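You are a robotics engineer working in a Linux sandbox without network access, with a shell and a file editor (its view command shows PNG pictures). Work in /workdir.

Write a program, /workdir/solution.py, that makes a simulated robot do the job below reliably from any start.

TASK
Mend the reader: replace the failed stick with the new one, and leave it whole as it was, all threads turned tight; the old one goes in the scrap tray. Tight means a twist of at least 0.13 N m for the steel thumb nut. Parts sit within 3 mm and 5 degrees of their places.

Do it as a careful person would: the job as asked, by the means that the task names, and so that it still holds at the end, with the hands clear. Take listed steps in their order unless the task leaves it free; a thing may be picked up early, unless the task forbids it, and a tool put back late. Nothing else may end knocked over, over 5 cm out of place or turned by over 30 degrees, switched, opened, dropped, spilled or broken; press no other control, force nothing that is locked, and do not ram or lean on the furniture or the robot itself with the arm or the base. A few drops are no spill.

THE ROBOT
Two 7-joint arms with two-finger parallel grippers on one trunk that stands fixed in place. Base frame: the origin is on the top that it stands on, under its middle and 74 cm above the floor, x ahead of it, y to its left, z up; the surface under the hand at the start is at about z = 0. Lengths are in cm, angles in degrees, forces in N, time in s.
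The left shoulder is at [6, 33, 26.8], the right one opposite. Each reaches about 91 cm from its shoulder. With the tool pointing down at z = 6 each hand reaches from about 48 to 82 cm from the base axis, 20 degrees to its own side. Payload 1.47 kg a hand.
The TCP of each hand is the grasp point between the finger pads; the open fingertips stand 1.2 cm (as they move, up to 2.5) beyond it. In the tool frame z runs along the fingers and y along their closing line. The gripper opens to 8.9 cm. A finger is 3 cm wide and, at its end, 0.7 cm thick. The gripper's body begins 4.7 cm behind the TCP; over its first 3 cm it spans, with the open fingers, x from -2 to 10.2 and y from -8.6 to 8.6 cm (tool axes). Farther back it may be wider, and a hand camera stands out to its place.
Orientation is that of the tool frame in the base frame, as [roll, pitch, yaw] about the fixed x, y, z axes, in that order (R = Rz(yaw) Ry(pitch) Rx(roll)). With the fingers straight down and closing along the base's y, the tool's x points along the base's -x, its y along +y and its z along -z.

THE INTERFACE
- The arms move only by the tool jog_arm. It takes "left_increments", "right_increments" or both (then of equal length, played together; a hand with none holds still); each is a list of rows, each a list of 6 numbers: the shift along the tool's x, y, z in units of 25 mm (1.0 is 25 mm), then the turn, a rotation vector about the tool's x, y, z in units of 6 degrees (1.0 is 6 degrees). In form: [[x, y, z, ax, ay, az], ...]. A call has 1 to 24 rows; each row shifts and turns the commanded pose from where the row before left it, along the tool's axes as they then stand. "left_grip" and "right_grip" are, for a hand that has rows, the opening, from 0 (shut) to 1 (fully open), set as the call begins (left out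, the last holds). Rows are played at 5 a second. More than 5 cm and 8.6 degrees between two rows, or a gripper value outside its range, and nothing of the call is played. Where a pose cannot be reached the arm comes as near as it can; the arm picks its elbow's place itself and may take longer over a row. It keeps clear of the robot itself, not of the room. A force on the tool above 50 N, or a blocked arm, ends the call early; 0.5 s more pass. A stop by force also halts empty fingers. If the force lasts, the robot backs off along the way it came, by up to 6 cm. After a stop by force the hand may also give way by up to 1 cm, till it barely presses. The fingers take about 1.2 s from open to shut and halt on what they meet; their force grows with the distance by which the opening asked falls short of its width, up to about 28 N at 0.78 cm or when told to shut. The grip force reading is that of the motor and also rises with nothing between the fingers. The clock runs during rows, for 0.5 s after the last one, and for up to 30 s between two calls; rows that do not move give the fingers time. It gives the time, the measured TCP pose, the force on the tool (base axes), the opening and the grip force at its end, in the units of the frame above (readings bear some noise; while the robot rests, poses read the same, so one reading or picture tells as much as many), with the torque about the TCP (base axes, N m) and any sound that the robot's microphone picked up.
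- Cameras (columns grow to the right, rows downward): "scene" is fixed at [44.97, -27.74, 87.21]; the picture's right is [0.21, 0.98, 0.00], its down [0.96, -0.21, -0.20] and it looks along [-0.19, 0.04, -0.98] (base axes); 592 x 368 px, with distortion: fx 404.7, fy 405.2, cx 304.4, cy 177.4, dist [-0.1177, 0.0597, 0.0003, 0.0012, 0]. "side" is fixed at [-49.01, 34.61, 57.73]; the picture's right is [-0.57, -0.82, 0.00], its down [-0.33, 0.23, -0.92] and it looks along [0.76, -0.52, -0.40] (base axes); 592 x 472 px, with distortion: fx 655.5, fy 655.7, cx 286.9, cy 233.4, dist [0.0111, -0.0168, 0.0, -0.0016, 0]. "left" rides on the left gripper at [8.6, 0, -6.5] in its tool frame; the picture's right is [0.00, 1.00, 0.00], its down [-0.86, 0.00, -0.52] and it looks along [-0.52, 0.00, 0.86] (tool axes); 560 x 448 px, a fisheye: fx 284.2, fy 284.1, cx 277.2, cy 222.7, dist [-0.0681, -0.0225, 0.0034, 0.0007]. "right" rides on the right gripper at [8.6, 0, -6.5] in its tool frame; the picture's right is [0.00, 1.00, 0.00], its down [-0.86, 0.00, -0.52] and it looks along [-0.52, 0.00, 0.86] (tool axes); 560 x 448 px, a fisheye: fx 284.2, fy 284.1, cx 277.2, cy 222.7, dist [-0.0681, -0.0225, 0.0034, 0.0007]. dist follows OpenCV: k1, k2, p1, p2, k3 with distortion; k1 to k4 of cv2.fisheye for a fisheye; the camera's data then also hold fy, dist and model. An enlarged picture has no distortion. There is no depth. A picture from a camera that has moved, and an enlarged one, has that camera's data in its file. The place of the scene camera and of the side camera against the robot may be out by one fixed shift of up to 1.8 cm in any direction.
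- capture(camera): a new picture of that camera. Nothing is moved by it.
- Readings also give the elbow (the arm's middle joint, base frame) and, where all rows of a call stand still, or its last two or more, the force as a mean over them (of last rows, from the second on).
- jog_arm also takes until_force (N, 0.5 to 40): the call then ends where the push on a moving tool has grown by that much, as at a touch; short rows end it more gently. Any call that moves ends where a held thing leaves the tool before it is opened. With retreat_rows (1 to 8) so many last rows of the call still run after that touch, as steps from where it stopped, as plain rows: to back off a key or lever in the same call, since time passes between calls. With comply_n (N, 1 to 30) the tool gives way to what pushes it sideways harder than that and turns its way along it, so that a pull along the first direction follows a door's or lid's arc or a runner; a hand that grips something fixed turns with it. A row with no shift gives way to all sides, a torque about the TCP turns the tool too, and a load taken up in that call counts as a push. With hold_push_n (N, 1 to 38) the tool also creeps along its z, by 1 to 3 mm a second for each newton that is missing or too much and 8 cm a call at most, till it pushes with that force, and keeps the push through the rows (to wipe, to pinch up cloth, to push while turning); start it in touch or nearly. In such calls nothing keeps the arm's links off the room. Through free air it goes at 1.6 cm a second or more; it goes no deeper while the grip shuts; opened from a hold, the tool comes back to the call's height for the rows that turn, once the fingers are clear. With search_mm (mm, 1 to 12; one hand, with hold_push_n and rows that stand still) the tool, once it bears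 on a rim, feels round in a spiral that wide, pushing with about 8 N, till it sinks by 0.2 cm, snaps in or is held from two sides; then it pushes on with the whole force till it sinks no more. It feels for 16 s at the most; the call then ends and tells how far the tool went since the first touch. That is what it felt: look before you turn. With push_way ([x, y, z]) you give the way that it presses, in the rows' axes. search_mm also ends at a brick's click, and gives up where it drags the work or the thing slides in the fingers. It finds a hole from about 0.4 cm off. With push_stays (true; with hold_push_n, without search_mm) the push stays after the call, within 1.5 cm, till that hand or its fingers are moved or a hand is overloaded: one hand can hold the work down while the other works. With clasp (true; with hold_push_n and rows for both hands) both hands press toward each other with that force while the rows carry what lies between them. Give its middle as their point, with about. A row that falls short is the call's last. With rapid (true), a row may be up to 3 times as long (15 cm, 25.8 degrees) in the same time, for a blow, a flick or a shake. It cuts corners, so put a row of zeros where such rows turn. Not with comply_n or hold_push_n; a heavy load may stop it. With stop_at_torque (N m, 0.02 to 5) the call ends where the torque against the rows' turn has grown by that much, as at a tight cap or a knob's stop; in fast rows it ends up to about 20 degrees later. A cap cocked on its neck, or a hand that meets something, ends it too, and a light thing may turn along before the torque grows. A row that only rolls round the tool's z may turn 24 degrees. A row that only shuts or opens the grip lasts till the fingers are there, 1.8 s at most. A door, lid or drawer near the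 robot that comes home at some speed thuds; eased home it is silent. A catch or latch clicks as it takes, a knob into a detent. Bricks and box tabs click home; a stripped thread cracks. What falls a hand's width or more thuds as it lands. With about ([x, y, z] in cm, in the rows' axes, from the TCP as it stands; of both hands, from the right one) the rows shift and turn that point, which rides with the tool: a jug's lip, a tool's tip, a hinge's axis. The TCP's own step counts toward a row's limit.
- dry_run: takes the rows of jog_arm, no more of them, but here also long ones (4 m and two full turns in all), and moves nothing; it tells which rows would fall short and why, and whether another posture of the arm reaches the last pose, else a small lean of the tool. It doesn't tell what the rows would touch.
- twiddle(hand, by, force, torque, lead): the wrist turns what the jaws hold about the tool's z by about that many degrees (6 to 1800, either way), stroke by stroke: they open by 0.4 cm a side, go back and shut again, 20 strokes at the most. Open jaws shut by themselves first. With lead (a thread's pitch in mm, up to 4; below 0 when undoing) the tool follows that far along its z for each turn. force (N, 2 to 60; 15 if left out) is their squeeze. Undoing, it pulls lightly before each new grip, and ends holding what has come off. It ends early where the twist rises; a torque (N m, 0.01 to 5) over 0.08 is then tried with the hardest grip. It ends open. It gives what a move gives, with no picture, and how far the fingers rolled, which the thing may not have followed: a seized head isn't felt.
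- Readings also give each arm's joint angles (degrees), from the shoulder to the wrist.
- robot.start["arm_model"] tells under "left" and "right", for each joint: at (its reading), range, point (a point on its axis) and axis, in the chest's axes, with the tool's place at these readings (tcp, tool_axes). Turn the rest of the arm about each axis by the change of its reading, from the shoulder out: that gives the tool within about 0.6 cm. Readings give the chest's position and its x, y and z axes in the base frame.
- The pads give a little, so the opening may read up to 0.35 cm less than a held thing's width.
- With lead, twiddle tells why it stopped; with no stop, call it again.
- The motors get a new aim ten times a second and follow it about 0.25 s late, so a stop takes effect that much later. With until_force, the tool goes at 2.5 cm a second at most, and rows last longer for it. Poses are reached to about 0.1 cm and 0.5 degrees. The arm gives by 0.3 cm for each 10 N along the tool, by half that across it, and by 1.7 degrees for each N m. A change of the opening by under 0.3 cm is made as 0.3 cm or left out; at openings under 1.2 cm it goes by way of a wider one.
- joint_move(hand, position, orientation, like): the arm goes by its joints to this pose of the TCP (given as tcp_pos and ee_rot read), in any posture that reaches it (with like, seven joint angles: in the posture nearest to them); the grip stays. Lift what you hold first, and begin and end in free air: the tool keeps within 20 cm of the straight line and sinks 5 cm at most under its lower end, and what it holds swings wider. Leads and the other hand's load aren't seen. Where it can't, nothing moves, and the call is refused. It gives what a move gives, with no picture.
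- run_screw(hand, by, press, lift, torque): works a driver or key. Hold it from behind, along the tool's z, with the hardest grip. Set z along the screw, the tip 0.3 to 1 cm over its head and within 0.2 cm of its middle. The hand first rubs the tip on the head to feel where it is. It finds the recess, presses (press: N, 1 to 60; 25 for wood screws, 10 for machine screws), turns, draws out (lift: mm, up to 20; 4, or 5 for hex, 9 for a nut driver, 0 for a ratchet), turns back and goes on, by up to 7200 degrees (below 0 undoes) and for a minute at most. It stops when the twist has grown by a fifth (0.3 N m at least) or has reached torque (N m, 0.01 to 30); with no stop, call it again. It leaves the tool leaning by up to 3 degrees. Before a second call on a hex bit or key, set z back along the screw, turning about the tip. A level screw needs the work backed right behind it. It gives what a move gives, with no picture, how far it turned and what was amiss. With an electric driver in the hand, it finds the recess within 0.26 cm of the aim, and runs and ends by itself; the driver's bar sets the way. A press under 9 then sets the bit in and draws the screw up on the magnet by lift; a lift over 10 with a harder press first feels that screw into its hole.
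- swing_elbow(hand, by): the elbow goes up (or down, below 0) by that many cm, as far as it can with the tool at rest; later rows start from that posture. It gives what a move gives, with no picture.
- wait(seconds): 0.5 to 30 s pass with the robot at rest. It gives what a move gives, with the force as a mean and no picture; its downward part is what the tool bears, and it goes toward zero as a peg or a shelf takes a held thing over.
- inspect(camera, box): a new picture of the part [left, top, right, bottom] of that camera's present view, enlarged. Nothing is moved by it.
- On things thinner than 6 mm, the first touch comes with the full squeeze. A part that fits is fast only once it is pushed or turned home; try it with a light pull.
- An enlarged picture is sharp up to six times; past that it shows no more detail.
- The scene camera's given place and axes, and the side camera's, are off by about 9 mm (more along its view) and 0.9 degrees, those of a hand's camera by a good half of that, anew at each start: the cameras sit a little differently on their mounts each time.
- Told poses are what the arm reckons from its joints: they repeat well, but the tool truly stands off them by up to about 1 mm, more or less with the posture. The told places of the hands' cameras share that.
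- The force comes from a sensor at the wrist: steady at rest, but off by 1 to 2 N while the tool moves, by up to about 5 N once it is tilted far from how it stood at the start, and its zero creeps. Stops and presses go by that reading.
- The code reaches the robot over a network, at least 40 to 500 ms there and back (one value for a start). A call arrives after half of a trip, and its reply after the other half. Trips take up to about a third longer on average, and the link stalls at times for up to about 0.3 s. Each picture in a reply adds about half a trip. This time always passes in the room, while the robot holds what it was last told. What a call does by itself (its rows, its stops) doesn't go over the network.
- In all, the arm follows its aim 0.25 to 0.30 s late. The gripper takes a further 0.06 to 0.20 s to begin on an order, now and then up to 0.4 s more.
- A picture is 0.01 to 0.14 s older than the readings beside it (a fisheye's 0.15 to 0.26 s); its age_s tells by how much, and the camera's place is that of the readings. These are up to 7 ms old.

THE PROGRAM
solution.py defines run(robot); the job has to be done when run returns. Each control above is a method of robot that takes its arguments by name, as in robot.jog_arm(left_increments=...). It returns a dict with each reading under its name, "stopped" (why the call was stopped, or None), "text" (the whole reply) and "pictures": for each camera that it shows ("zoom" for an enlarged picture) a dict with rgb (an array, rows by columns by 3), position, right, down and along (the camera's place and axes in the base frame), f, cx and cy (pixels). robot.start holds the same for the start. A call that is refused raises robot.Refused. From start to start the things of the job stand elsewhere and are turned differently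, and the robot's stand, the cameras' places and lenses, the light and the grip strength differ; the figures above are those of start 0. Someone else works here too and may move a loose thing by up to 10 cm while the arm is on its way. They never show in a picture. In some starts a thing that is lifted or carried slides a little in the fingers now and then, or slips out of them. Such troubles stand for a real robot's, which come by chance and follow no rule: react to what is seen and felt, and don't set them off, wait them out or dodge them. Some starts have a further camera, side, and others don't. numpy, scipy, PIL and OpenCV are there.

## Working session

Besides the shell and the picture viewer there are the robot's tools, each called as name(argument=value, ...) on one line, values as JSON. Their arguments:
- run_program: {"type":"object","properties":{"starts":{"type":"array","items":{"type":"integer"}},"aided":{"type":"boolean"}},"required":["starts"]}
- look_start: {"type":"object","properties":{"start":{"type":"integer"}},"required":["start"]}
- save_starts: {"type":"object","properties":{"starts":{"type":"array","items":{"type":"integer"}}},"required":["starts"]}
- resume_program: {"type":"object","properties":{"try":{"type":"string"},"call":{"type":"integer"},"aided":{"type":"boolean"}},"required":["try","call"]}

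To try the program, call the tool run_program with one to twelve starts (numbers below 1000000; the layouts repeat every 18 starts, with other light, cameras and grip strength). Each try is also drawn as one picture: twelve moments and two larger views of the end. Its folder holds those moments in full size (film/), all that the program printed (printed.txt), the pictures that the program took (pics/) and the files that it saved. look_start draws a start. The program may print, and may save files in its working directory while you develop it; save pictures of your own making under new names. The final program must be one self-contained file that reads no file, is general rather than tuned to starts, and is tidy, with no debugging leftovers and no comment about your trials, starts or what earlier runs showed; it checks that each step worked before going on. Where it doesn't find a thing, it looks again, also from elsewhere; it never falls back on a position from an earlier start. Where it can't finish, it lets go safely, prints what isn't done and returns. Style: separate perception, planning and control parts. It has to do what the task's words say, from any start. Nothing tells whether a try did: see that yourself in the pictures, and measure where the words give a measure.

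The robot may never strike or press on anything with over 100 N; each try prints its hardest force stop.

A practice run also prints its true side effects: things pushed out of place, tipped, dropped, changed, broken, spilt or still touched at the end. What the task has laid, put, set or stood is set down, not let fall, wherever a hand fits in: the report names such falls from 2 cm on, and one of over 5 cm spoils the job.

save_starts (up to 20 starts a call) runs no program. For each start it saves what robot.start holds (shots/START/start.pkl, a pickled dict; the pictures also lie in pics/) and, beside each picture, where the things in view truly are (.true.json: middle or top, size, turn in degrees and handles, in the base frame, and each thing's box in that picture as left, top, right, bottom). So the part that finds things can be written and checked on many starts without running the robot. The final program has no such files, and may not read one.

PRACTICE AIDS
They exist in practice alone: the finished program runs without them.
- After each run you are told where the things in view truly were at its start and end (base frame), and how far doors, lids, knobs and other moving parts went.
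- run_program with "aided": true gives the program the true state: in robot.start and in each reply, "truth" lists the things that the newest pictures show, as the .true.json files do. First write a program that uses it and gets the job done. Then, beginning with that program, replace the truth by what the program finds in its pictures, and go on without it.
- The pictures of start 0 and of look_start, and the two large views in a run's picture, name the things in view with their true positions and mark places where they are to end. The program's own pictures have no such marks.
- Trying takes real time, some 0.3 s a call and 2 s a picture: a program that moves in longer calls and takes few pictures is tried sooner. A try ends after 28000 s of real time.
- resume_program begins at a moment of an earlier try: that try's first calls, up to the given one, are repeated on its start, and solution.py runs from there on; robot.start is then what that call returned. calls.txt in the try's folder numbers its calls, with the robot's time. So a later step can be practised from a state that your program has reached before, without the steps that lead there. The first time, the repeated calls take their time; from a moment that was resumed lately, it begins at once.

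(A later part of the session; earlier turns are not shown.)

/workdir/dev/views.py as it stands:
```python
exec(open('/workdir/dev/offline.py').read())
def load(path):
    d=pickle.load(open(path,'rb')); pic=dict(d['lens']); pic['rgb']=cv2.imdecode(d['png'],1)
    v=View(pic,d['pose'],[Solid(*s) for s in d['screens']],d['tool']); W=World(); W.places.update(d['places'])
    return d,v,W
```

```bash
cd /workdir && cat src/27_world.py src/43_scout.py
```

```text
Place = collections.namedtuple("Place", "parent offset cost", defaults=[0.0])    # where a part may be put


class World:
    """Where everything is.  Each thing stands on the table or rides on another thing or a hand."""

    def __init__(self):
        self.places = {}

    def put(self, name, pose, parent=None):
        """Notes a thing's pose, given in its parent's frame if it has one."""
        self.places[name] = parent, pose

    def move(self, name, pose):
        """Notes a thing's pose in the base frame; it keeps its parent."""
        parent = self.parent(name)
        self.put(name, pose if parent is None else inverse(self.pose(parent)) @ pose, parent)

    def at(self, place):
        parent, offset = place[:2]
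        return offset if parent is None else self.pose(parent) @ offset

    def pose(self, name):
        return self.at(self.places[name])

    def knows(self, name):
        return name in self.places and (self.parent(name) is None or self.knows(self.parent(name)))

    def parent(self, name):
        return self.places[name][0]

    def offset(self, name):
        return self.places[name][1]

    def riders(self, name):
        return [rider for rider, (parent, _) in self.places.items() if parent == name]

    def root(self, name):
        parent = self.parent(name)
        return name if parent is None else self.root(parent)

    def things(self, without=()):
        return [name for name in self.places if name in SHAPES and name not in without and self.knows(name)]

    def shape(self, name):
        """A thing's shape together with all that rides on it."""
        whole = copy.deepcopy(SHAPES[name])
        for rider in self.riders(name):
            whole.add(SHAPES[rider], self.offset(rider))
        return whole

    def solids(self, without=()):
        return [solid.moved(self.pose(name)) for name in self.things(without) for solid in SHAPES[name].solids]


class Floor:
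    """A map of the table from above: where it is bare and how high the other things may stand."""

    SLOPE, SMALL_THINGS, LOW_THINGS, TALL_THINGS = 2.6, 5.5, 11.5, 27.0

    def __init__(self):
        self.grid = Grid((-12, -85), (80, 60), 0.4)
        self.forget()

    def forget(self):
        self.known = np.zeros(self.grid.shape, bool)
        self.clutter = np.zeros(self.grid.shape, bool)
        self.heights = np.full(self.grid.shape, np.nan, np.float32)

    def update(self, view, world):
        """Takes in what an overhead view shows of the table between the known things."""
        grid = self.grid
        colours, shown = grid.picture(view, 0.0)
        hidden = np.zeros(grid.shape, np.uint8)
        for name in world.things():
            corners = carry(world.pose(name), SHAPES[name].corners())
            cast = view.eye + (corners - view.eye) * view.eye[2] / (view.eye[2] - corners[:, 2:])
            grid.fill(hidden, np.vstack([corners, cast]), 1)
        seen = shown & (grid.grown(hidden, 1.6) == 0)
        near = seen & (np.linalg.norm(grid.points() - place_of(world.pose("reader")), axis=2) < 22)
        if near.sum() < 500:
            return
        marked, bright = self.marks(colours, near)
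        filled = grid.closed(marked & seen, 8) & bright & seen      # blank paper between printed marks
        paper = grid.grown(cv2.GaussianBlur(filled.astype(np.float32), (0, 0), 3.5 / grid.step) > 0.5, 5) > 0
        closed = grid.closed((marked | filled | paper & bright) & seen, 2.8)
        self.clutter[seen] = closed[seen]
        self.known |= seen
        depth = self.depth(self.clutter)
        sloped = np.minimum(1.5 + self.SLOPE * depth, self.TALL_THINGS)
        boxy = np.where(grid.grown(depth, 3.6) > 2.2, self.LOW_THINGS, sloped)      # high right to the edge
        self.heights[shown] = (self.clutter * np.where(paper, sloped, boxy))[shown]

    def marks(self, colours, near):
        """Which cells look like neither table nor mat, and which are bright."""
        logs = np.log(colours + 12)
        warmth, greenness = logs[..., 0] - logs[..., 2], logs[..., 1] - logs[..., [0, 2]].mean(2)
        warmth = warmth - np.percentile(warmth[near], 55)
        greenness = greenness - np.median(greenness[near])
        light = logs.mean(2) - np.percentile(logs.mean(2)[near], 35)
        strokes = cv2.morphologyEx(light.astype(np.float32), cv2.MORPH_BLACKHAT, self.grid.disc(1.2))
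        marked = (warmth > 0.2) | (warmth < -0.62) | (np.abs(greenness) > 0.12) | (light < -0.8) | (strokes > 0.17)
        return marked, (light > 0.1) & (np.abs(warmth) < 0.2)

    def least_known(self, middle):
        """Places about the middle, those first near which the most is unseen."""
        places = Grid(middle - 30, middle + 31, 15).points().reshape(-1, 3)
        distances = np.linalg.norm(places - middle, axis=1)
        unseen = self.grid.read(cv2.blur((~self.known).astype(np.float32), (45, 45)), places)
        return [places[k] for k in np.argsort(distances / 60 - np.sqrt(np.maximum(unseen, 0))) if distances[k] < 35]

    def block(self, points):
        """Notes that something stands under these points."""
        layer = np.zeros(self.grid.shape, np.float32)
        self.grid.fill(layer, points, 1)
        self.clutter |= layer > 0

    def depth(self, mask):
        """How far each cell lies inside the mask."""
        return self.grid.step * cv2.distanceTransform(mask.astype(np.uint8), cv2.DIST_L2, 5)

    def terrain(self, world, without=()):
        """The height of all that stands on the table, or may stand where it is unseen."""
        things = np.zeros_like(self.heights)
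        for name in world.things(without):
            if world.root(name) not in HANDS:
                corners, layer = carry(world.pose(name), SHAPES[name].corners()), np.zeros_like(things)
                self.grid.fill(layer, corners, corners[:, 2].max())
                things = np.maximum(things, layer)
        unseen = np.where(self.depth(things == 0) < 9, self.SMALL_THINGS, self.LOW_THINGS)
        return np.maximum(things, np.where(np.isnan(self.heights), unseen, self.heights))


class Scout(Mover):
    """Looks for things, moving the cameras where it must."""

    SURE, CLEAR = 0.52, 0.74    # the ratings from which a thing counts as seen, and as seen beyond doubt
    READER_SLACK = (0, 0, 0.15, 0.3, 0.3, 0)

    def __init__(self, robot):
        super().__init__(robot)
        self.overhead = Camera(robot, "scene", doubt=3.0)
        self.overhead_pose = self.overhead.first.pose
        self.parking = Parking(self.arms, self.world, self.floor)
        self.fallen = {}    # the parts that lie anyhow, each with the views that showed it

    def view(self, arm, points=None):
        """A view from a hand, or from the overhead camera if there is no arm."""
        if arm is None:
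            spheres = np.vstack([MAST[:-1]] + [each.chain.body(each.joints) for each in self.arms.values()])
            return self.overhead.view(self.overhead_pose, [Ball(ball[:3], ball[3] + 1.5) for ball in spheres], points)
        other = self.arms[other_hand(arm.name)]
        screens = [solid.grown(0.15) for solid in hand_solids(arm.pose, arm.opening)[:5]]
        if not other.at_rest:
            screens += [solid.grown(0.3) for solid in hand_solids(other.pose, other.opening)]
        return arm.camera.view(arm.pose @ arm.mount, screens, points, arm.pose)

    def all_but(self, name):
        """The other things, made a little larger so that none, and so no twin, can be taken for this one."""
        return [solid.grown(0.15) for solid in self.world.solids(without=[name, *self.world.riders(name)])]

    def rate(self, arm, name, guess, focus=None):
        """Looks closely for a thing at about this pose."""
        shape, doubt = self.world.shape(name), (arm.camera if arm else self.overhead).doubt
        view = self.view(arm, frame_of(shape, guess, 1.3) if focus is None else around(focus, 6.5, 4.2, 1))
        slack = self.READER_SLACK if name == "reader" and arm else STILL
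        ray = place_of(guess) - view.eye
        step = min(0.03 * np.linalg.norm(ray), 1.8)
        count = round(0.7 * doubt / step)
        if doubt:
            slack = (0, 0, 0.8 * step, 1, 1, 0)
        return best_of(identify(view, shape, shift(*k * step * unit(ray)) @ guess, self.all_but(name), slack)
                       for k in range(-count, count + 1))

    def sightings(self, arm, name, middle, reach):
        """Searches a whole picture for a thing and rates the likeliest places."""
        shape = self.world.shape(name)
        for _, guess in search(self.view(arm), shape, middle, reach):
            if self.world.knows(name):      # of the ways round that look alike, it is the nearest
                change = wrap(yaw_of(self.world.pose(name)) - yaw_of(guess))
                guess = guess @ turn(z=180 * (abs(change) > 90) if shape.repeat else change)
            yield self.rate(arm, name, guess)

    def note(self, name, sightings):
        """Takes the first clear sighting, or else the best one if that is good enough; gives its rating or 0."""
        best = Sighting(0.0, None)
        for sighting in sightings:
            best = best_of([best, sighting])
            if best.rating > self.CLEAR:
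                break
        if best.rating < self.SURE:
            return 0.0
        self.world.put(name, best.pose)
        return best.rating

    def spot(self, arm, name, middle, reach):
        return self.note(name, self.sightings(arm, name, middle, reach))

    def tour(self, places, height):
        """Brings an empty hand over each of the places that one can reach; yields its arm and the place."""
        for place in places:
            with contextlib.suppress(Unreachable):
                yield self.hover_over(place, height), place

    def find(self, arm, name):
        """Looks for a thing that is not where it was: nearby, from higher up, then all over the table."""
        last = self.world.pose(name)
        for height in (14, 22, 30):
            if arm.pose[2, 3] < height:
                arm.glide([lifted(arm.pose, height)])
            if self.spot(arm, name, place_of(last), 14):
                return
        if name in GRASPS and not arm.load:
            raise Dropped(f"the {name} is not where it was")
        self.discover(name)

    def discover(self, name):
        """Searches the table about the reader: from above, then with the hands where that left doubt."""
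        self.clear_view()
        middle = place_of(self.world.pose("reader")) if self.world.knows("reader") else np.array([28.0, -14.0, 0.0])
        rating = self.spot(None, name, middle, 40)
        if rating < self.CLEAR:
            places = ([place_of(self.world.pose(name))] if rating else []) + self.floor.least_known(middle)
            if not any(self.spot(arm, name, place, 18) for arm, place in self.tour(places, 27)):
                raise Failure(f"the {name} is nowhere to be seen")
        self.world.put(name, levelled(self.world.pose(name)))

    def locate(self, arm, name, focus=None):
        """Notes where a thing, with all that rides on it, is now; true if about where it was thought."""
        name = self.world.root(name)
        before = self.world.pose(name)
        if name in self.fallen:
            if not self.follow_fallen(arm, name, [before], self.fallen[name][:2], self.SURE):
                raise Dropped(f"the {name} is not where it fell")
        else:
            rating, pose = self.rate(arm, name, levelled(before), focus)
            here = Sighting(rating * (1.25 if near(name, before, pose, 0.6, 3) else 1), pose)   # it is likely there
            if not self.note(name, itertools.chain([here], self.sightings(arm, name, place_of(before), 12))):
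                self.find(arm, name)
                return False
        return near(name, before, self.world.pose(name), 1.3, 8)

    def refit(self, arm, name, spans):
        """Looks how a part sits in its place or in the fingers; tells whether it was seen there."""
        guess = self.world.pose(name)
        shape = FALLEN_SHAPES[name] if name in self.fallen else SHAPES[name]
        view = self.view(arm, frame_of(shape, guess, 0.7))
        slack = (0.03, 0.03, 0.03, 0.3, 0.3, 0.3 * bool(shape.repeat))
        rating, pose = best_fit(view, shape, guess, spans, slack, self.world.solids(without=[name]))
        if rating > self.SURE:
            self.world.move(name, pose)
        return rating > self.SURE

    def candidates(self, arm, name, middle):
        """The three likeliest spots where a part may lie anyhow, each as its sightings and the close view."""
        shape, whole, spots = FALLEN_SHAPES[name], self.view(arm), []
        tops = self.floor.grid.grown(self.floor.terrain(self.world, without=[name]), shape.radius + 1)
        height_at = functools.partial(self.floor.grid.read, tops)
        for rough in distinct(whole, shape, search_fallen(whole, name, middle, 11, height_at, 4)):
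            view = self.view(arm, frame_of(shape, rough, 2.2))
            sightings = best_first(fit_fallen([view], shape, guess, self.all_but(name), self.planner.random)
                                   for guess in [rough] + search_fallen(view, name, place_of(rough), 2.5, height_at, 1))
            if sightings[0].rating > self.SURE:
                spots.append((sightings, view))
        return sorted(spots, key=lambda spot: -spot[0][0].rating)[:3]

    def follow_fallen(self, arm, name, guesses, views, enough):
        """Adds a view to the earlier ones of a fallen part; notes the part if they all agree, and tells so."""
        shape = FALLEN_SHAPES[name]
        views = [*views, self.view(arm, frame_of(shape, guesses[0], 2.2))]
        rating, pose = best_of(fit_fallen(views, shape, guess, self.all_but(name), self.planner.random)
                               for guess in guesses)
        if rating > enough:
            self.world.put(name, pose)
            self.fallen[name] = views
        return rating > enough

    def second_look(self, name, sightings, view):
        """Looks at such a spot from other sides; tells whether the part is there."""
        guesses = [sighting.pose for sighting in sightings]
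        for side, enough in ((1, self.CLEAR), (-1, (self.CLEAR + self.SURE) / 2), (1.6, self.SURE)):
            with contextlib.suppress(Unreachable):
                arm = self.hover_over(place_of(guesses[0]), 12, yaw_of(view.tool) + side * np.array([70, 100, 130]))
                if self.follow_fallen(arm, name, guesses, [view], enough):
                    return True
        return False

    def find_fallen(self, name):
        """Looks for a part that lies anyhow, from all sides and then farther off, until two views agree on it."""
        world, last = self.world, self.world.pose(name)
        for arm in self.arms.values():
            if arm.pose[2, 3] < 13:
                arm.glide([lifted(arm.pose, 13)], 1.5)
        offsets = np.vstack([[0, 0], polygon(0, 0, 6, 3), polygon(0, 0, 16, 6), polygon(0, 0, 30, 10)])
        if not any(self.second_look(name, *spot) for arm, place in self.tour(last[:2, 3] + offsets, 16)
                   for spot in self.candidates(arm, name, place)):
            raise Failure(f"the {name} is nowhere to be seen")
        if name in NUTS and world.pose(name)[:3, 2] @ last[:3, 2] < -0.5:      # its two faces look alike
            self.turn_over(name)
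        if self.parking.lies_free(name):
            world.put(name, levelled(world.pose(name)))
            del self.fallen[name]

    def turn_over(self, nut):
        """Notes that a nut is the other way up than was thought."""
        self.world.move(nut, self.world.pose(nut) @ aslant(nut, 180))

    def map_table(self):
        self.clear_view()
        self.floor.forget()
        self.floor.update(self.view(None), self.world)

    def align_overhead(self):
        """Corrects the overhead camera's place by the reader, which the hands have measured."""
        self.clear_view()
        measured = self.world.pose("reader")
        if self.spot(None, "reader", place_of(measured), 6):
            seen = flat(*place_of(self.world.pose("reader")), yaw_of(self.world.pose("reader")))
            if near("reader", measured, seen, 6, 3):
                self.overhead_pose, self.overhead.doubt = measured @ inverse(seen) @ self.overhead_pose, 0.0
        self.world.put("reader", measured)

    def calibrate(self, arm):
        """Finds how the hand's camera sits on the hand, from five views of the reader."""
        for _ in range(4):
            stations = self.planner.calibration_poses(arm.name, self.world.pose("reader"))
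            self.travel(arm, raised(stations[0], 6), stations[0])
            if not self.spot(arm, "reader", place_of(self.world.pose("reader")), 7):
                self.find(arm, "reader")
                continue
            shape, pose = self.world.shape("reader"), self.world.pose("reader")
            views, poses = [], []
            for station in self.planner.calibration_poses(arm.name, pose):
                if not self.travel(arm, self.planner.cleared(arm.name, station)):
                    continue
                view = self.view(arm, frame_of(shape, pose, 1.5))
                fit = fit_shape([view], shape, pose, (1.6, 1.6, 1.2, 0, 0, 2.5), (0, 0, 0, 1, 1, 0))
                if fit.found > self.SURE:
                    views.append(view)
                    poses.append(fit.pose)
                    pose = flat(*place_of(fit.pose), yaw_of(fit.pose))
            if len(views) >= 4:
                mount, pose, miss = fit_mount(views, shape, poses, arm.mount)
                if miss < 0.9:
                    arm.mount, arm.camera.doubt = mount, 0.0
                    self.world.put("reader", pose)
                    return
        raise Failure(f"the {arm.name} camera could not be calibrated")
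```

```bash
cd /workdir && cat dev/tail.py dev/t_drag.py dev/build.py; cat dev/lg.sh dev/ev.sh
```

```text
# ---------------------------------------------------------------- DEV TAIL (not in the final build)
import os, pickle, json, time, traceback
np.set_printoptions(precision=2, suppress=True, linewidth=200)
_LOG = None; _R = None; _print = print
TRUE = {"reader": "reader base", "hood": "fan hood", "heat sink": "heat sink", "plug": "retaining plug", "old stick": "failed stick",
        "new stick": "new stick", "tray": "scrap tray", "first nut": "steel thumb nut", "second nut": "steel thumb nut"}
MIDDLE = {"reader": (0, 0, 1.95), "hood": (0, 0, 1.2), "heat sink": (0, 0, .85), "plug": (0, 0, .22), "old stick": (-.28, 0, .4),
          "new stick": (-.28, 0, .4), "tray": (0, 0, 1.1), "first nut": (0, 0, .55), "second nut": (0, 0, .55)}
def log(*a):
    _LOG.write(f'{_R.n:4d} {_R.t:6.1f} ' + ' '.join(str(x) for x in a) + '\n'); _LOG.flush()
def print(*a):
    _print(f'[{_R.n} {_R.t:.0f}s]', *a); log('PRINT', *a)
def vs_truth(name, pose):
    T = [t for t in (_R.truth or []) if t['name'] == TRUE[name] and 'centre' in t]
    if not T: return ''
    c = carry(pose, MIDDLE[name]); t = min(T, key=lambda t: np.linalg.norm(c - t['centre']))
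    dy = wrap(2 * (yaw_of(pose) - t['yaw'] + 90 * ('stick' in name))) / 2
    return f"ERR {c - t['centre']} yaw {dy:.1f} tilt {t['tilt']}"
class Proxy:
    def __init__(s, robot):
        s.robot, s.Refused, s.n, s.t, s.truth, s.last = robot, robot.Refused, 0, robot.start['time_s'], robot.start.get('truth'), dict(robot.start)
        s.start = robot.start
    def __getattr__(s, name):
        def call(**k):
            s.n += 1
            try: r = getattr(s.robot, name)(**k)
            except s.Refused as e:
                log('REFUSED', name, e); raise
            s.t = r.get('time_s', s.t); s.truth = r.get('truth') or s.truth
            s.last.update({a: b for a, b in r.items() if a not in ('pictures', 'truth')})
            hands = [h for h in HANDS if h + '_increments' in k or k.get('hand') == h]
            for h in hands:
                rows = np.array(k.get(h + '_increments', [[0] * 6])) * Arm.ROW_UNITS
                opts = {a: (round(b * 8.9, 2) if a.endswith('grip') else b) for a, b in k.items() if not a.endswith('increments') and a not in ('hand', 'position', 'orientation', 'like', 'push_way')}
                log(' ', name[:5], h[0], len(rows), rows.sum(0), *[f'{a.split("_")[-1]}={b}' for a, b in opts.items()], '->', r[h + '_tcp_pos'], r[h + '_ee_rot'], 'F', r[h + '_force'], 'T', r[h + '_wrist_torque'], 'w', r[h + '_grip_width'],
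                    ('q ' + str(np.round(r[h + '_joint angles']).astype(int)) if np.abs(rows[:, :3]).sum() > 5 or name == 'joint_move' else ''), ('HEARD ' + str(r['heard'])) if r.get('heard') else '', ('STOP ' + r['stopped'][:110]) if r.get('stopped') else '')
            if not hands and name == 'wait': log('  wait', *[(r[h + '_force'], r[h + '_wrist_torque']) for h in HANDS], r.get('heard') or '')
            elif not hands and r.get('heard'): log('  HEARD', r['heard'])
            return r
        return call
def overlay(view, shape, pose, tag, others=()):
    o = Outline(view, shape, pose, 3, others); im = np.ascontiguousarray(view.rgb[:, :, ::-1])
    if len(o.points):
        e, s = o.nearest_edges(np.zeros(len(o.points)), 1.5); tol = max(1., .03 * view.scale(place_of(pose)))
        for p, ee, ss in zip(o.pixels, e, s):
            cv2.circle(im, tuple(int(v) for v in p * 16), 18, (0, 255, 0) if abs(ee) < tol and ss > .35 else (0, 0, 255), -1, cv2.LINE_AA, 4)
    cv2.putText(im, f'{_R.n} {tag}', (3, 16), 0, .55, (0, 255, 255), 2)
    cv2.imwrite(f'o_{_R.n:04d}.jpg', im)
_views = {}
def _keep(view, **k):
    pickle.dump(dict(lens=view.lens, png=cv2.imencode('.png', view.rgb)[1], pose=view.pose, tool=view.tool, truth=_R.truth, places=dict(_JOB.world.places),
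                     screens=[(s.normals, s.offsets) for s in view.screens if isinstance(s, Solid)], **k), open(f'v_{_R.n:04d}.pkl', 'wb'))
_view = Scout.view
def _v(self, arm, points=None):
    v = _views['last'] = _view(self, arm, points); return v
Scout.view = _v
_rate = Scout.rate
def _r(self, arm, name, guess, focus=None):
    rating, pose = _rate(self, arm, name, guess, focus)
    log('RATE', name, arm and arm.name, f'{rating:.2f}', place_of(pose), f'yaw {yaw_of(pose):.1f}', 'moved', between(guess, pose), vs_truth(name, pose))
    overlay(_views['last'], self.world.shape(name), pose, f'{name} {rating:.2f}', self.world.solids(without=[name, *self.world.riders(name)]))
    _keep(_views['last'], kind='rate', name=name, guess=guess, result=pose)
    return Sighting(rating, pose)
Scout.rate = _r
_refit = Scout.refit
def _f(self, arm, name, spans):
    before = self.world.pose(name); ok = _refit(self, arm, name, spans); pose = self.world.pose(name); fit = _views['fit']
    log('REFIT', name, 'on', self.world.parent(name), ok, f'rating {fit.found:.2f}', 'moved', between(before, fit.pose), vs_truth(name, fit.pose))
    overlay(_views['last'], SHAPES[name], fit.pose, f'refit {name} {fit.found:.2f}', self.world.solids(without=[name]))
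    _keep(_views['last'], kind='refit', name=name, guess=before, result=fit.pose, spans=spans)
    return ok
Scout.refit = _f
_fit_fallen = fit_fallen
def fit_fallen(views, shape, guess, others, random):
    t = time.process_time(); rating, pose = _fit_fallen(views, shape, guess, others, random); name = next(n for n, s in FALLEN_SHAPES.items() if s is shape)
    if rating > 0.4 or len(views) > 1: log('FALLEN', name, len(views), f'{rating:.2f}', place_of(pose), f'yaw {yaw_of(pose):.1f} lean {lean_of(pose):.1f}', vs_truth(name, pose))
    if _views.get('best', (0, 0))[0] != _R.n or rating > _views['best'][1]:
        _views['best'] = _R.n, rating
        overlay(views[-1], shape, pose, f'fallen {name} {rating:.2f}', others); _keep(views[-1], kind='fallen', name=name, guess=guess, result=pose)
    return Sighting(rating, pose)
_search_fallen = search_fallen
def search_fallen(view, name, middle, reach, height_at, count):
    r = _search_fallen(view, name, middle, reach, height_at, count)
    if count > 1:
        _keep(view, kind='search', name=name, middle=middle, reach=reach)
        log('SEARCH_FALLEN', name, middle, len(r), [(t['centre'], t['tilt']) for t in _R.truth or [] if t['name'] == TRUE[name] and 'centre' in t])
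    return r
_jog = Arm.jog; _carries = collections.Counter(); _armed = {}
def _j(self, steps, opening=None, **options):
    if self.load and self.load in _armed and len(steps) > 5:
        share = _armed.pop(self.load); k = max(2, int(share * len(steps))); _jog(self, steps[:k]); log('INJECT DROP', self.load, place_of(self.world.pose(self.load)))
        w = GRASPS[self.load].width
        for width in (w + 1.6, w + 1.6, w - 1):
            self.call('jog_arm', **{self.name + '_increments': [[0] * 6], self.name + '_grip': width / 8.9})
        self.track(self.aim, 'the held thing left the tool'); return 'left'
    return _jog(self, steps, opening, **options)
Arm.jog = _j
_carry_to = Handler.carry_to
def _c(self, arm, places, swing=0.0):
    _carries[arm.load] += 1
    for item in str(_CFG.get('drop', '')).split(','):
        f = item.split(':')
        if len(f) == 4 and os.getcwd().endswith('start' + f[0]) and f[1] == arm.load and int(f[2]) == _carries[arm.load]: _armed[arm.load] = float(f[3])
    return _carry_to(self, arm, places, swing)
Handler.carry_to = _c
_best_fit = best_fit
def best_fit(*a, **k):
    r = _best_fit(*a, **k); _views['fit'] = Fit(r[1], 0, r[0]); return r
_fit_mount = fit_mount
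def fit_mount(views, shape, poses, mount):
    r = _fit_mount(views, shape, poses, mount)
    log('MOUNT', len(views), between(mount, r[0]), f'miss {r[2]:.2f}', place_of(r[1]), yaw_of(r[1]).round(2), vs_truth('reader', r[1])); return r
def _trace(cls, name, show=lambda a, r: ''):
    f = getattr(cls, name)
    def g(self, *a, **k):
        t = time.process_time()
        try: r = f(self, *a, **k)
        except Failure as e:
            log('FAIL in', name, e); raise
        log(name.upper(), show(a, r), f'cpu {time.process_time() - t:.1f}'); return r
    setattr(cls, name, g)
_trace(Planner, 'route', lambda a, r: (a[0], place_of(a[1]), f'top {max(p[2, 3] for p in r[0]):.1f} cost {r[1]:.1f}'))
_trace(Planner, 'approach', lambda a, r: (r[1].round(), f'{r[2]:.1f}'))
_trace(Planner, 'choose_visit', lambda a, r: r); _trace(Planner, 'choose_pair', lambda a, r: r)
for _n in ('come_down', 'close_on', 'set_down', 'thread_on', 'slide_on', 'confirm', 'move_part'): _trace(Handler, _n, lambda a, r: r)
_trace(Job, 'start_nut', lambda a, r: (r, round(_JOB.height_over(*a), 2), [(t['centre'], t['tilt']) for t in _R.truth or [] if t['name'] == 'steel thumb nut']))
_trace(Handler, 'drag', lambda a, r: a)
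for _n in ('run_down', 'join_in', 'press_plug', 'plug_holds'): _trace(Job, _n, lambda a, r: r)
_trace(Mover, 'travel', lambda a, r: r or 'BLOCKED')
for _n in ('find', 'discover', 'find_fallen'): _trace(Scout, _n, lambda a, r: a[-1])
_trace(Scout, 'locate', lambda a, r: r or 'MOVED')
for _n in ('urge', 'bear'): _trace(Arm, _n, lambda a, r: (r, [(h, x.push) for h, x in _JOB.arms.items() if not x.at_rest]))
def _floor_png(job):
    f = job.floor; im = np.zeros((*f.grid.shape, 3), np.uint8); im[f.known] = 90; im[f.clutter] = (0, 0, 200)
    im[..., 1] = np.maximum(im[..., 1], np.clip(f.terrain(job.world) * 25, 0, 255)); cv2.imwrite('floor.png', im.transpose(1, 0, 2))
def _state(job):
    return dict(places=dict(job.world.places), floor={k: getattr(job.floor, k) for k in ('known', 'clutter', 'heights')}, n=_R.n, t=_R.t, last=dict(_R.last), aims={h: a.aim for h, a in job.arms.items()},
                arms={h: (a.mount, a.at_rest) for h, a in job.arms.items()}, extra={k: v for k, v in job.__dict__.items() if k not in ('world', 'floor', 'arms', 'planner', 'parking', 'overhead', 'robot', 'fallen')})
_Job = Job
class Job(_Job):
    def __init__(self, robot):
        global _JOB
        _JOB = self; super().__init__(robot); self.first_step = 0
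        if _STATE:
            self.world.places.update(_STATE['places']); self.floor.__dict__.update(_STATE['floor']); self.__dict__.update(_STATE['extra'])
            for h, a in self.arms.items():
                a.mount, a.at_rest = _STATE['arms'][h]; a.camera.doubt = self.overhead.doubt = 0; a.read(_STATE['last']); a.aim = _STATE.get('aims', {}).get(h, a.pose)
            self.first_step = _CFG['step']
    def steps(self):
        def wrapped(i, label, step):
            def go():
                pickle.dump(_state(self), open(f'state_{i:02d}.pkl', 'wb')); log('=====', i, label); _print(f'== {i} [{_R.n} {_R.t:.0f}s] {label}')
                if i >= _CFG.get('stop', 99): raise SystemExit
                if i == _CFG.get('probe_step', self.first_step) and _CFG.get('probe') and os.getcwd().endswith(str(_CFG.get('probe_start', ''))):
                    exec(open(_CFG['probe']).read(), globals(), {'job': self, 'robot': _R})
                step(); _floor_png(self)
            return go
        return [(label, wrapped(i, label, step)) for i, (label, step) in enumerate(super().steps())][self.first_step:]
    def let_go(self):
        log(traceback.format_exc())
        if not _CFG.get('no_let_go'): super().let_go()
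_run = run
def run(robot):
    global _LOG, _R, _STATE, _CFG
    _CFG = CONFIG; _LOG = open('log.txt', 'w'); _R = Proxy(robot); _STATE = None
    if robot.start['time_s'] > 0:
        d = '/workdir/runs/' + _CFG['run']; _R.start = pickle.load(open(d + '/start.pkl', 'rb')); _STATE = pickle.load(open(f"{d}/state_{_CFG['step']:02d}.pkl", 'rb')); _R.n = _STATE['n']; _R.last = dict(_STATE['last'])
        assert abs(_STATE['t'] - robot.start['time_s']) < 1, (_STATE['t'], robot.start['time_s'])
    pickle.dump(dict(_R.start), open('start.pkl', 'wb')); t = time.time()
    try: _run(_R)
    except SystemExit: pass
    except Exception: log(traceback.format_exc()); _print(traceback.format_exc()[-1500:])
    _print(f'END calls {_R.n} sim {_R.t:.0f} real {time.time() - t:.0f} cpu {time.process_time():.0f}')
exec(open('/workdir/dev/views.py').read())
for f in sorted(glob.glob('/workdir/src/[45]*.py')): exec(compile(open(f).read(),f,'exec'))
def restore(run,k):
    st=pickle.load(open(f'/workdir/runs/{run}/state_{k:02d}.pkl','rb'))
    class R: start=pickle.load(open(f'/workdir/runs/{run}/start.pkl','rb'))
    job=Job(R); job.world.places.update(st['places']); job.floor.__dict__.update(st['floor'])
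    for h,a in job.arms.items(): a.mount,a.at_rest=st['arms'][h]; a.read(st['last']); a.aim=a.pose
    return job
if __name__=='__main__':
    for run,k,name,pose in (('037_start36',12,'new stick',None),('037_start63',14,'plug',flat(18.7,-8.65,0,52)@aslant('plug',90))):
        job=restore(run,k)
        if pose is not None: job.world.put(name,pose); job.fallen[name]=[]
        def fake(arm,goal,then=None,swing=0): 
            print(arm.name,place_of(then),'lean',180-lean_of(then),job.planner.postures(arm.name,[then],job.planner.obstacles(arm.name))); raise SystemExit
        job.travel=fake; job.use=lambda h:job.arms[h]
        for a in job.arms.values(): a.grip=lambda o:None
        s,c=job.parking.drags(name); print([(tuple(place_of(x)[:2].round(0).tolist()),round(float(y),1)) for x,y in zip(s,c)])
        t=time.time()
        try: job.drag(name)
        except SystemExit: print(time.time()-t)
"""python3 dev/build.py final | [run=025_start1 step=5 stop=9 probe=/path no_let_go=1]"""
import sys,glob,pickle
parts=[open(f).read().strip('\n') for f in sorted(glob.glob('/workdir/src/*.py'))]
text='\n\n\n'.join(parts)+'\n'
if sys.argv[1:]!=['final']:
    cfg={k:(int(v) if v.isdigit() else v) for k,v in (a.split('=') for a in sys.argv[1:])}
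    if 'run' in cfg:
        cfg['run']=glob.glob('/workdir/runs/%03d*'%cfg['run'] if isinstance(cfg['run'],int) else '/workdir/runs/'+cfg['run'])[0].split('/')[-1]
        st=pickle.load(open(f"/workdir/runs/{cfg['run']}/state_{cfg['step']:02d}.pkl",'rb'))
        print('resume',cfg['run'],'call',st['n'],'t',st['t'],[l.strip() for l in open(f"/workdir/runs/{cfg['run']}/calls.txt") if l.split()[0]==str(st['n'])])
    text+=f'\nCONFIG = {cfg!r}\n'+open('/workdir/dev/tail.py').read()
compile(text,'solution.py','exec'); open('/workdir/solution.py','w').write(text)
#!/bin/bash
# lg.sh RUN [FROM TO]  compact log
f=$(ls -d /workdir/runs/$1*|head -1)/log.txt
awk -v a=${2:-0} -v b=${3:-99999} '($1+0>=a && $1+0<=b && $2+0>0) || (b==99999 && $2+0==0 && NR>3)' $f | sed -e 's/np.int64//g; s/array//g; s/  */ /g; s/\[ /[/g; s/ \]/]/g; s/jog_a //; s/stopped in row/row/; s/: the force on the tool changed by as much as was asked.*/ touch/; s/ cpu 0\.[0-9]//; s/-0\.\([] ]\)/0\1/g; s/0\.\([] ]\)/0\1/g' | cut -c1-230
#!/bin/bash
# ev.sh RUN [FROM TO] events only
/workdir/dev/lg.sh "$@" | grep -v -E '^ ?[0-9]+ [0-9.]+ ([lr] [0-9]+ \[|wait|ROUTE|APPROACH|CHOOSE_VISIT|COME_DOWN True|CLOSE_ON True|LOCATE True|CONFIRM True|MOVE_PART True|JOIN_IN True|TRAVEL True)' 
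```

```bash
cd /workdir && cat dev/views.py | head -30; ls runs/037_start63 | grep state; sed -i "s/'037_start63',14/'037_start63',9/" dev/t_drag.py && time python3 dev/t_drag.py; cat dev/t_reach.py
```

```text
exec(open('/workdir/dev/offline.py').read())
def load(path):
    d=pickle.load(open(path,'rb')); pic=dict(d['lens']); pic['rgb']=cv2.imdecode(d['png'],1)
    v=View(pic,d['pose'],[Solid(*s) for s in d['screens']],d['tool']); W=World(); W.places.update(d['places'])
    return d,v,W
state_00.pkl
state_01.pkl
state_02.pkl
state_03.pkl
state_04.pkl
state_05.pkl
state_06.pkl
state_07.pkl
state_08.pkl
state_09.pkl
[((4.0, 0.0), 2.0), ((3.0, 2.0), 2.0), ((2.0, 3.0), 2.0), ((0.0, 4.0), 2.0), ((-2.0, 3.0), 2.0), ((-3.0, 2.0), 2.0), ((-4.0, 0.0), 2.0), ((-3.0, -2.0), 2.0), ((-2.0, -3.0), 2.0), ((-0.0, -4.0), 2.0), ((2.0, -3.0), 2.0), ((3.0, -2.0), 2.0), ((8.0, 0.0), 2.0), ((7.0, 4.0), 102.0), ((4.0, 7.0), 102.0), ((0.0, 8.0), 102.0), ((-4.0, 7.0), 2.0), ((-7.0, 4.0), 2.0), ((-8.0, 0.0), 2.0), ((-7.0, -4.0), 2.0), ((-4.0, -7.0), 2.0), ((-0.0, -8.0), 2.0), ((4.0, -7.0), 2.0), ((7.0, -4.0), 1.5)]
right [ 17.81 -32.52   3.24] lean 29.99999999999997 (array([[ 68.94, -90.87, -90.65, 165.25, -65.67, 107.62, -31.7 ]]), array([3.09]))
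2.4054012298583984
[((4.0, 0.0), 2.0), ((3.0, 2.0), 2.0), ((2.0, 3.0), 2.0), ((0.0, 4.0), 2.0), ((-2.0, 3.0), 2.0), ((-3.0, 2.0), 2.0), ((-4.0, 0.0), 2.0), ((-3.0, -2.0), 2.0), ((-2.0, -3.0), 2.0), ((-0.0, -4.0), 2.0), ((2.0, -3.0), 2.0), ((3.0, -2.0), 2.0), ((8.0, 0.0), 2.0), ((7.0, 4.0), 0.5), ((4.0, 7.0), 1.3), ((0.0, 8.0), 1.5), ((-4.0, 7.0), 0.5), ((-7.0, 4.0), 1.0), ((-8.0, 0.0), 1.3), ((-7.0, -4.0), 0.4), ((-4.0, -7.0), 0.7), ((-0.0, -8.0), 2.0), ((4.0, -7.0), 2.0), ((7.0, -4.0), 2.0)]
left [18.7  -8.65  3.91] lean 0.0 (array([[ 74.02,  13.28,  -0.94, 136.08,   0.43,  30.64, -62.27]]), array([0.13]))
1.2335894107818604
exec(open('/workdir/dev/views.py').read())
for f in sorted(glob.glob('/workdir/src/[45]*.py')): exec(compile(open(f).read(),f,'exec'))
for i in range(18):
    class R: start=start(i)
    job=Job(R); W=job.world; W.places.update(true_world(i).places)
    for n in list(SEATS):
        if n!='new stick': W.put(n,shift(200,0,0))
    job.floor.known[:]=True; job.floor.heights[:]=0
    name='new stick'; out=[]
    for places in ([Place("reader", SEATS["new stick"] @ shift(-STICK_TRAVEL - 0.04))], job.refuges(name)):
        options=job.ways_to_hold(name,places); tools=[W.pose(name)@s@g for s,g,_ in options]
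        try:
            hand,index=job.planner.choose_visit(tools,goals=lambda k:job.goals(places,options[k][1]),extra=np.array([c for *_,c in options]))
            out.append(f'{hand} lean {180-lean_of(tools[index]):.0f} extra {options[index][2]:.1f} cost {job.planner.postures(hand,[tools[index]],job.planner.obstacles(hand))[1][0]:.1f}')
        except Unreachable: out.append('UNREACHABLE')
    print(i,place_of(W.pose(name))[:2],out)
real	0m5.024s
user	0m4.216s
sys	0m0.412s
```

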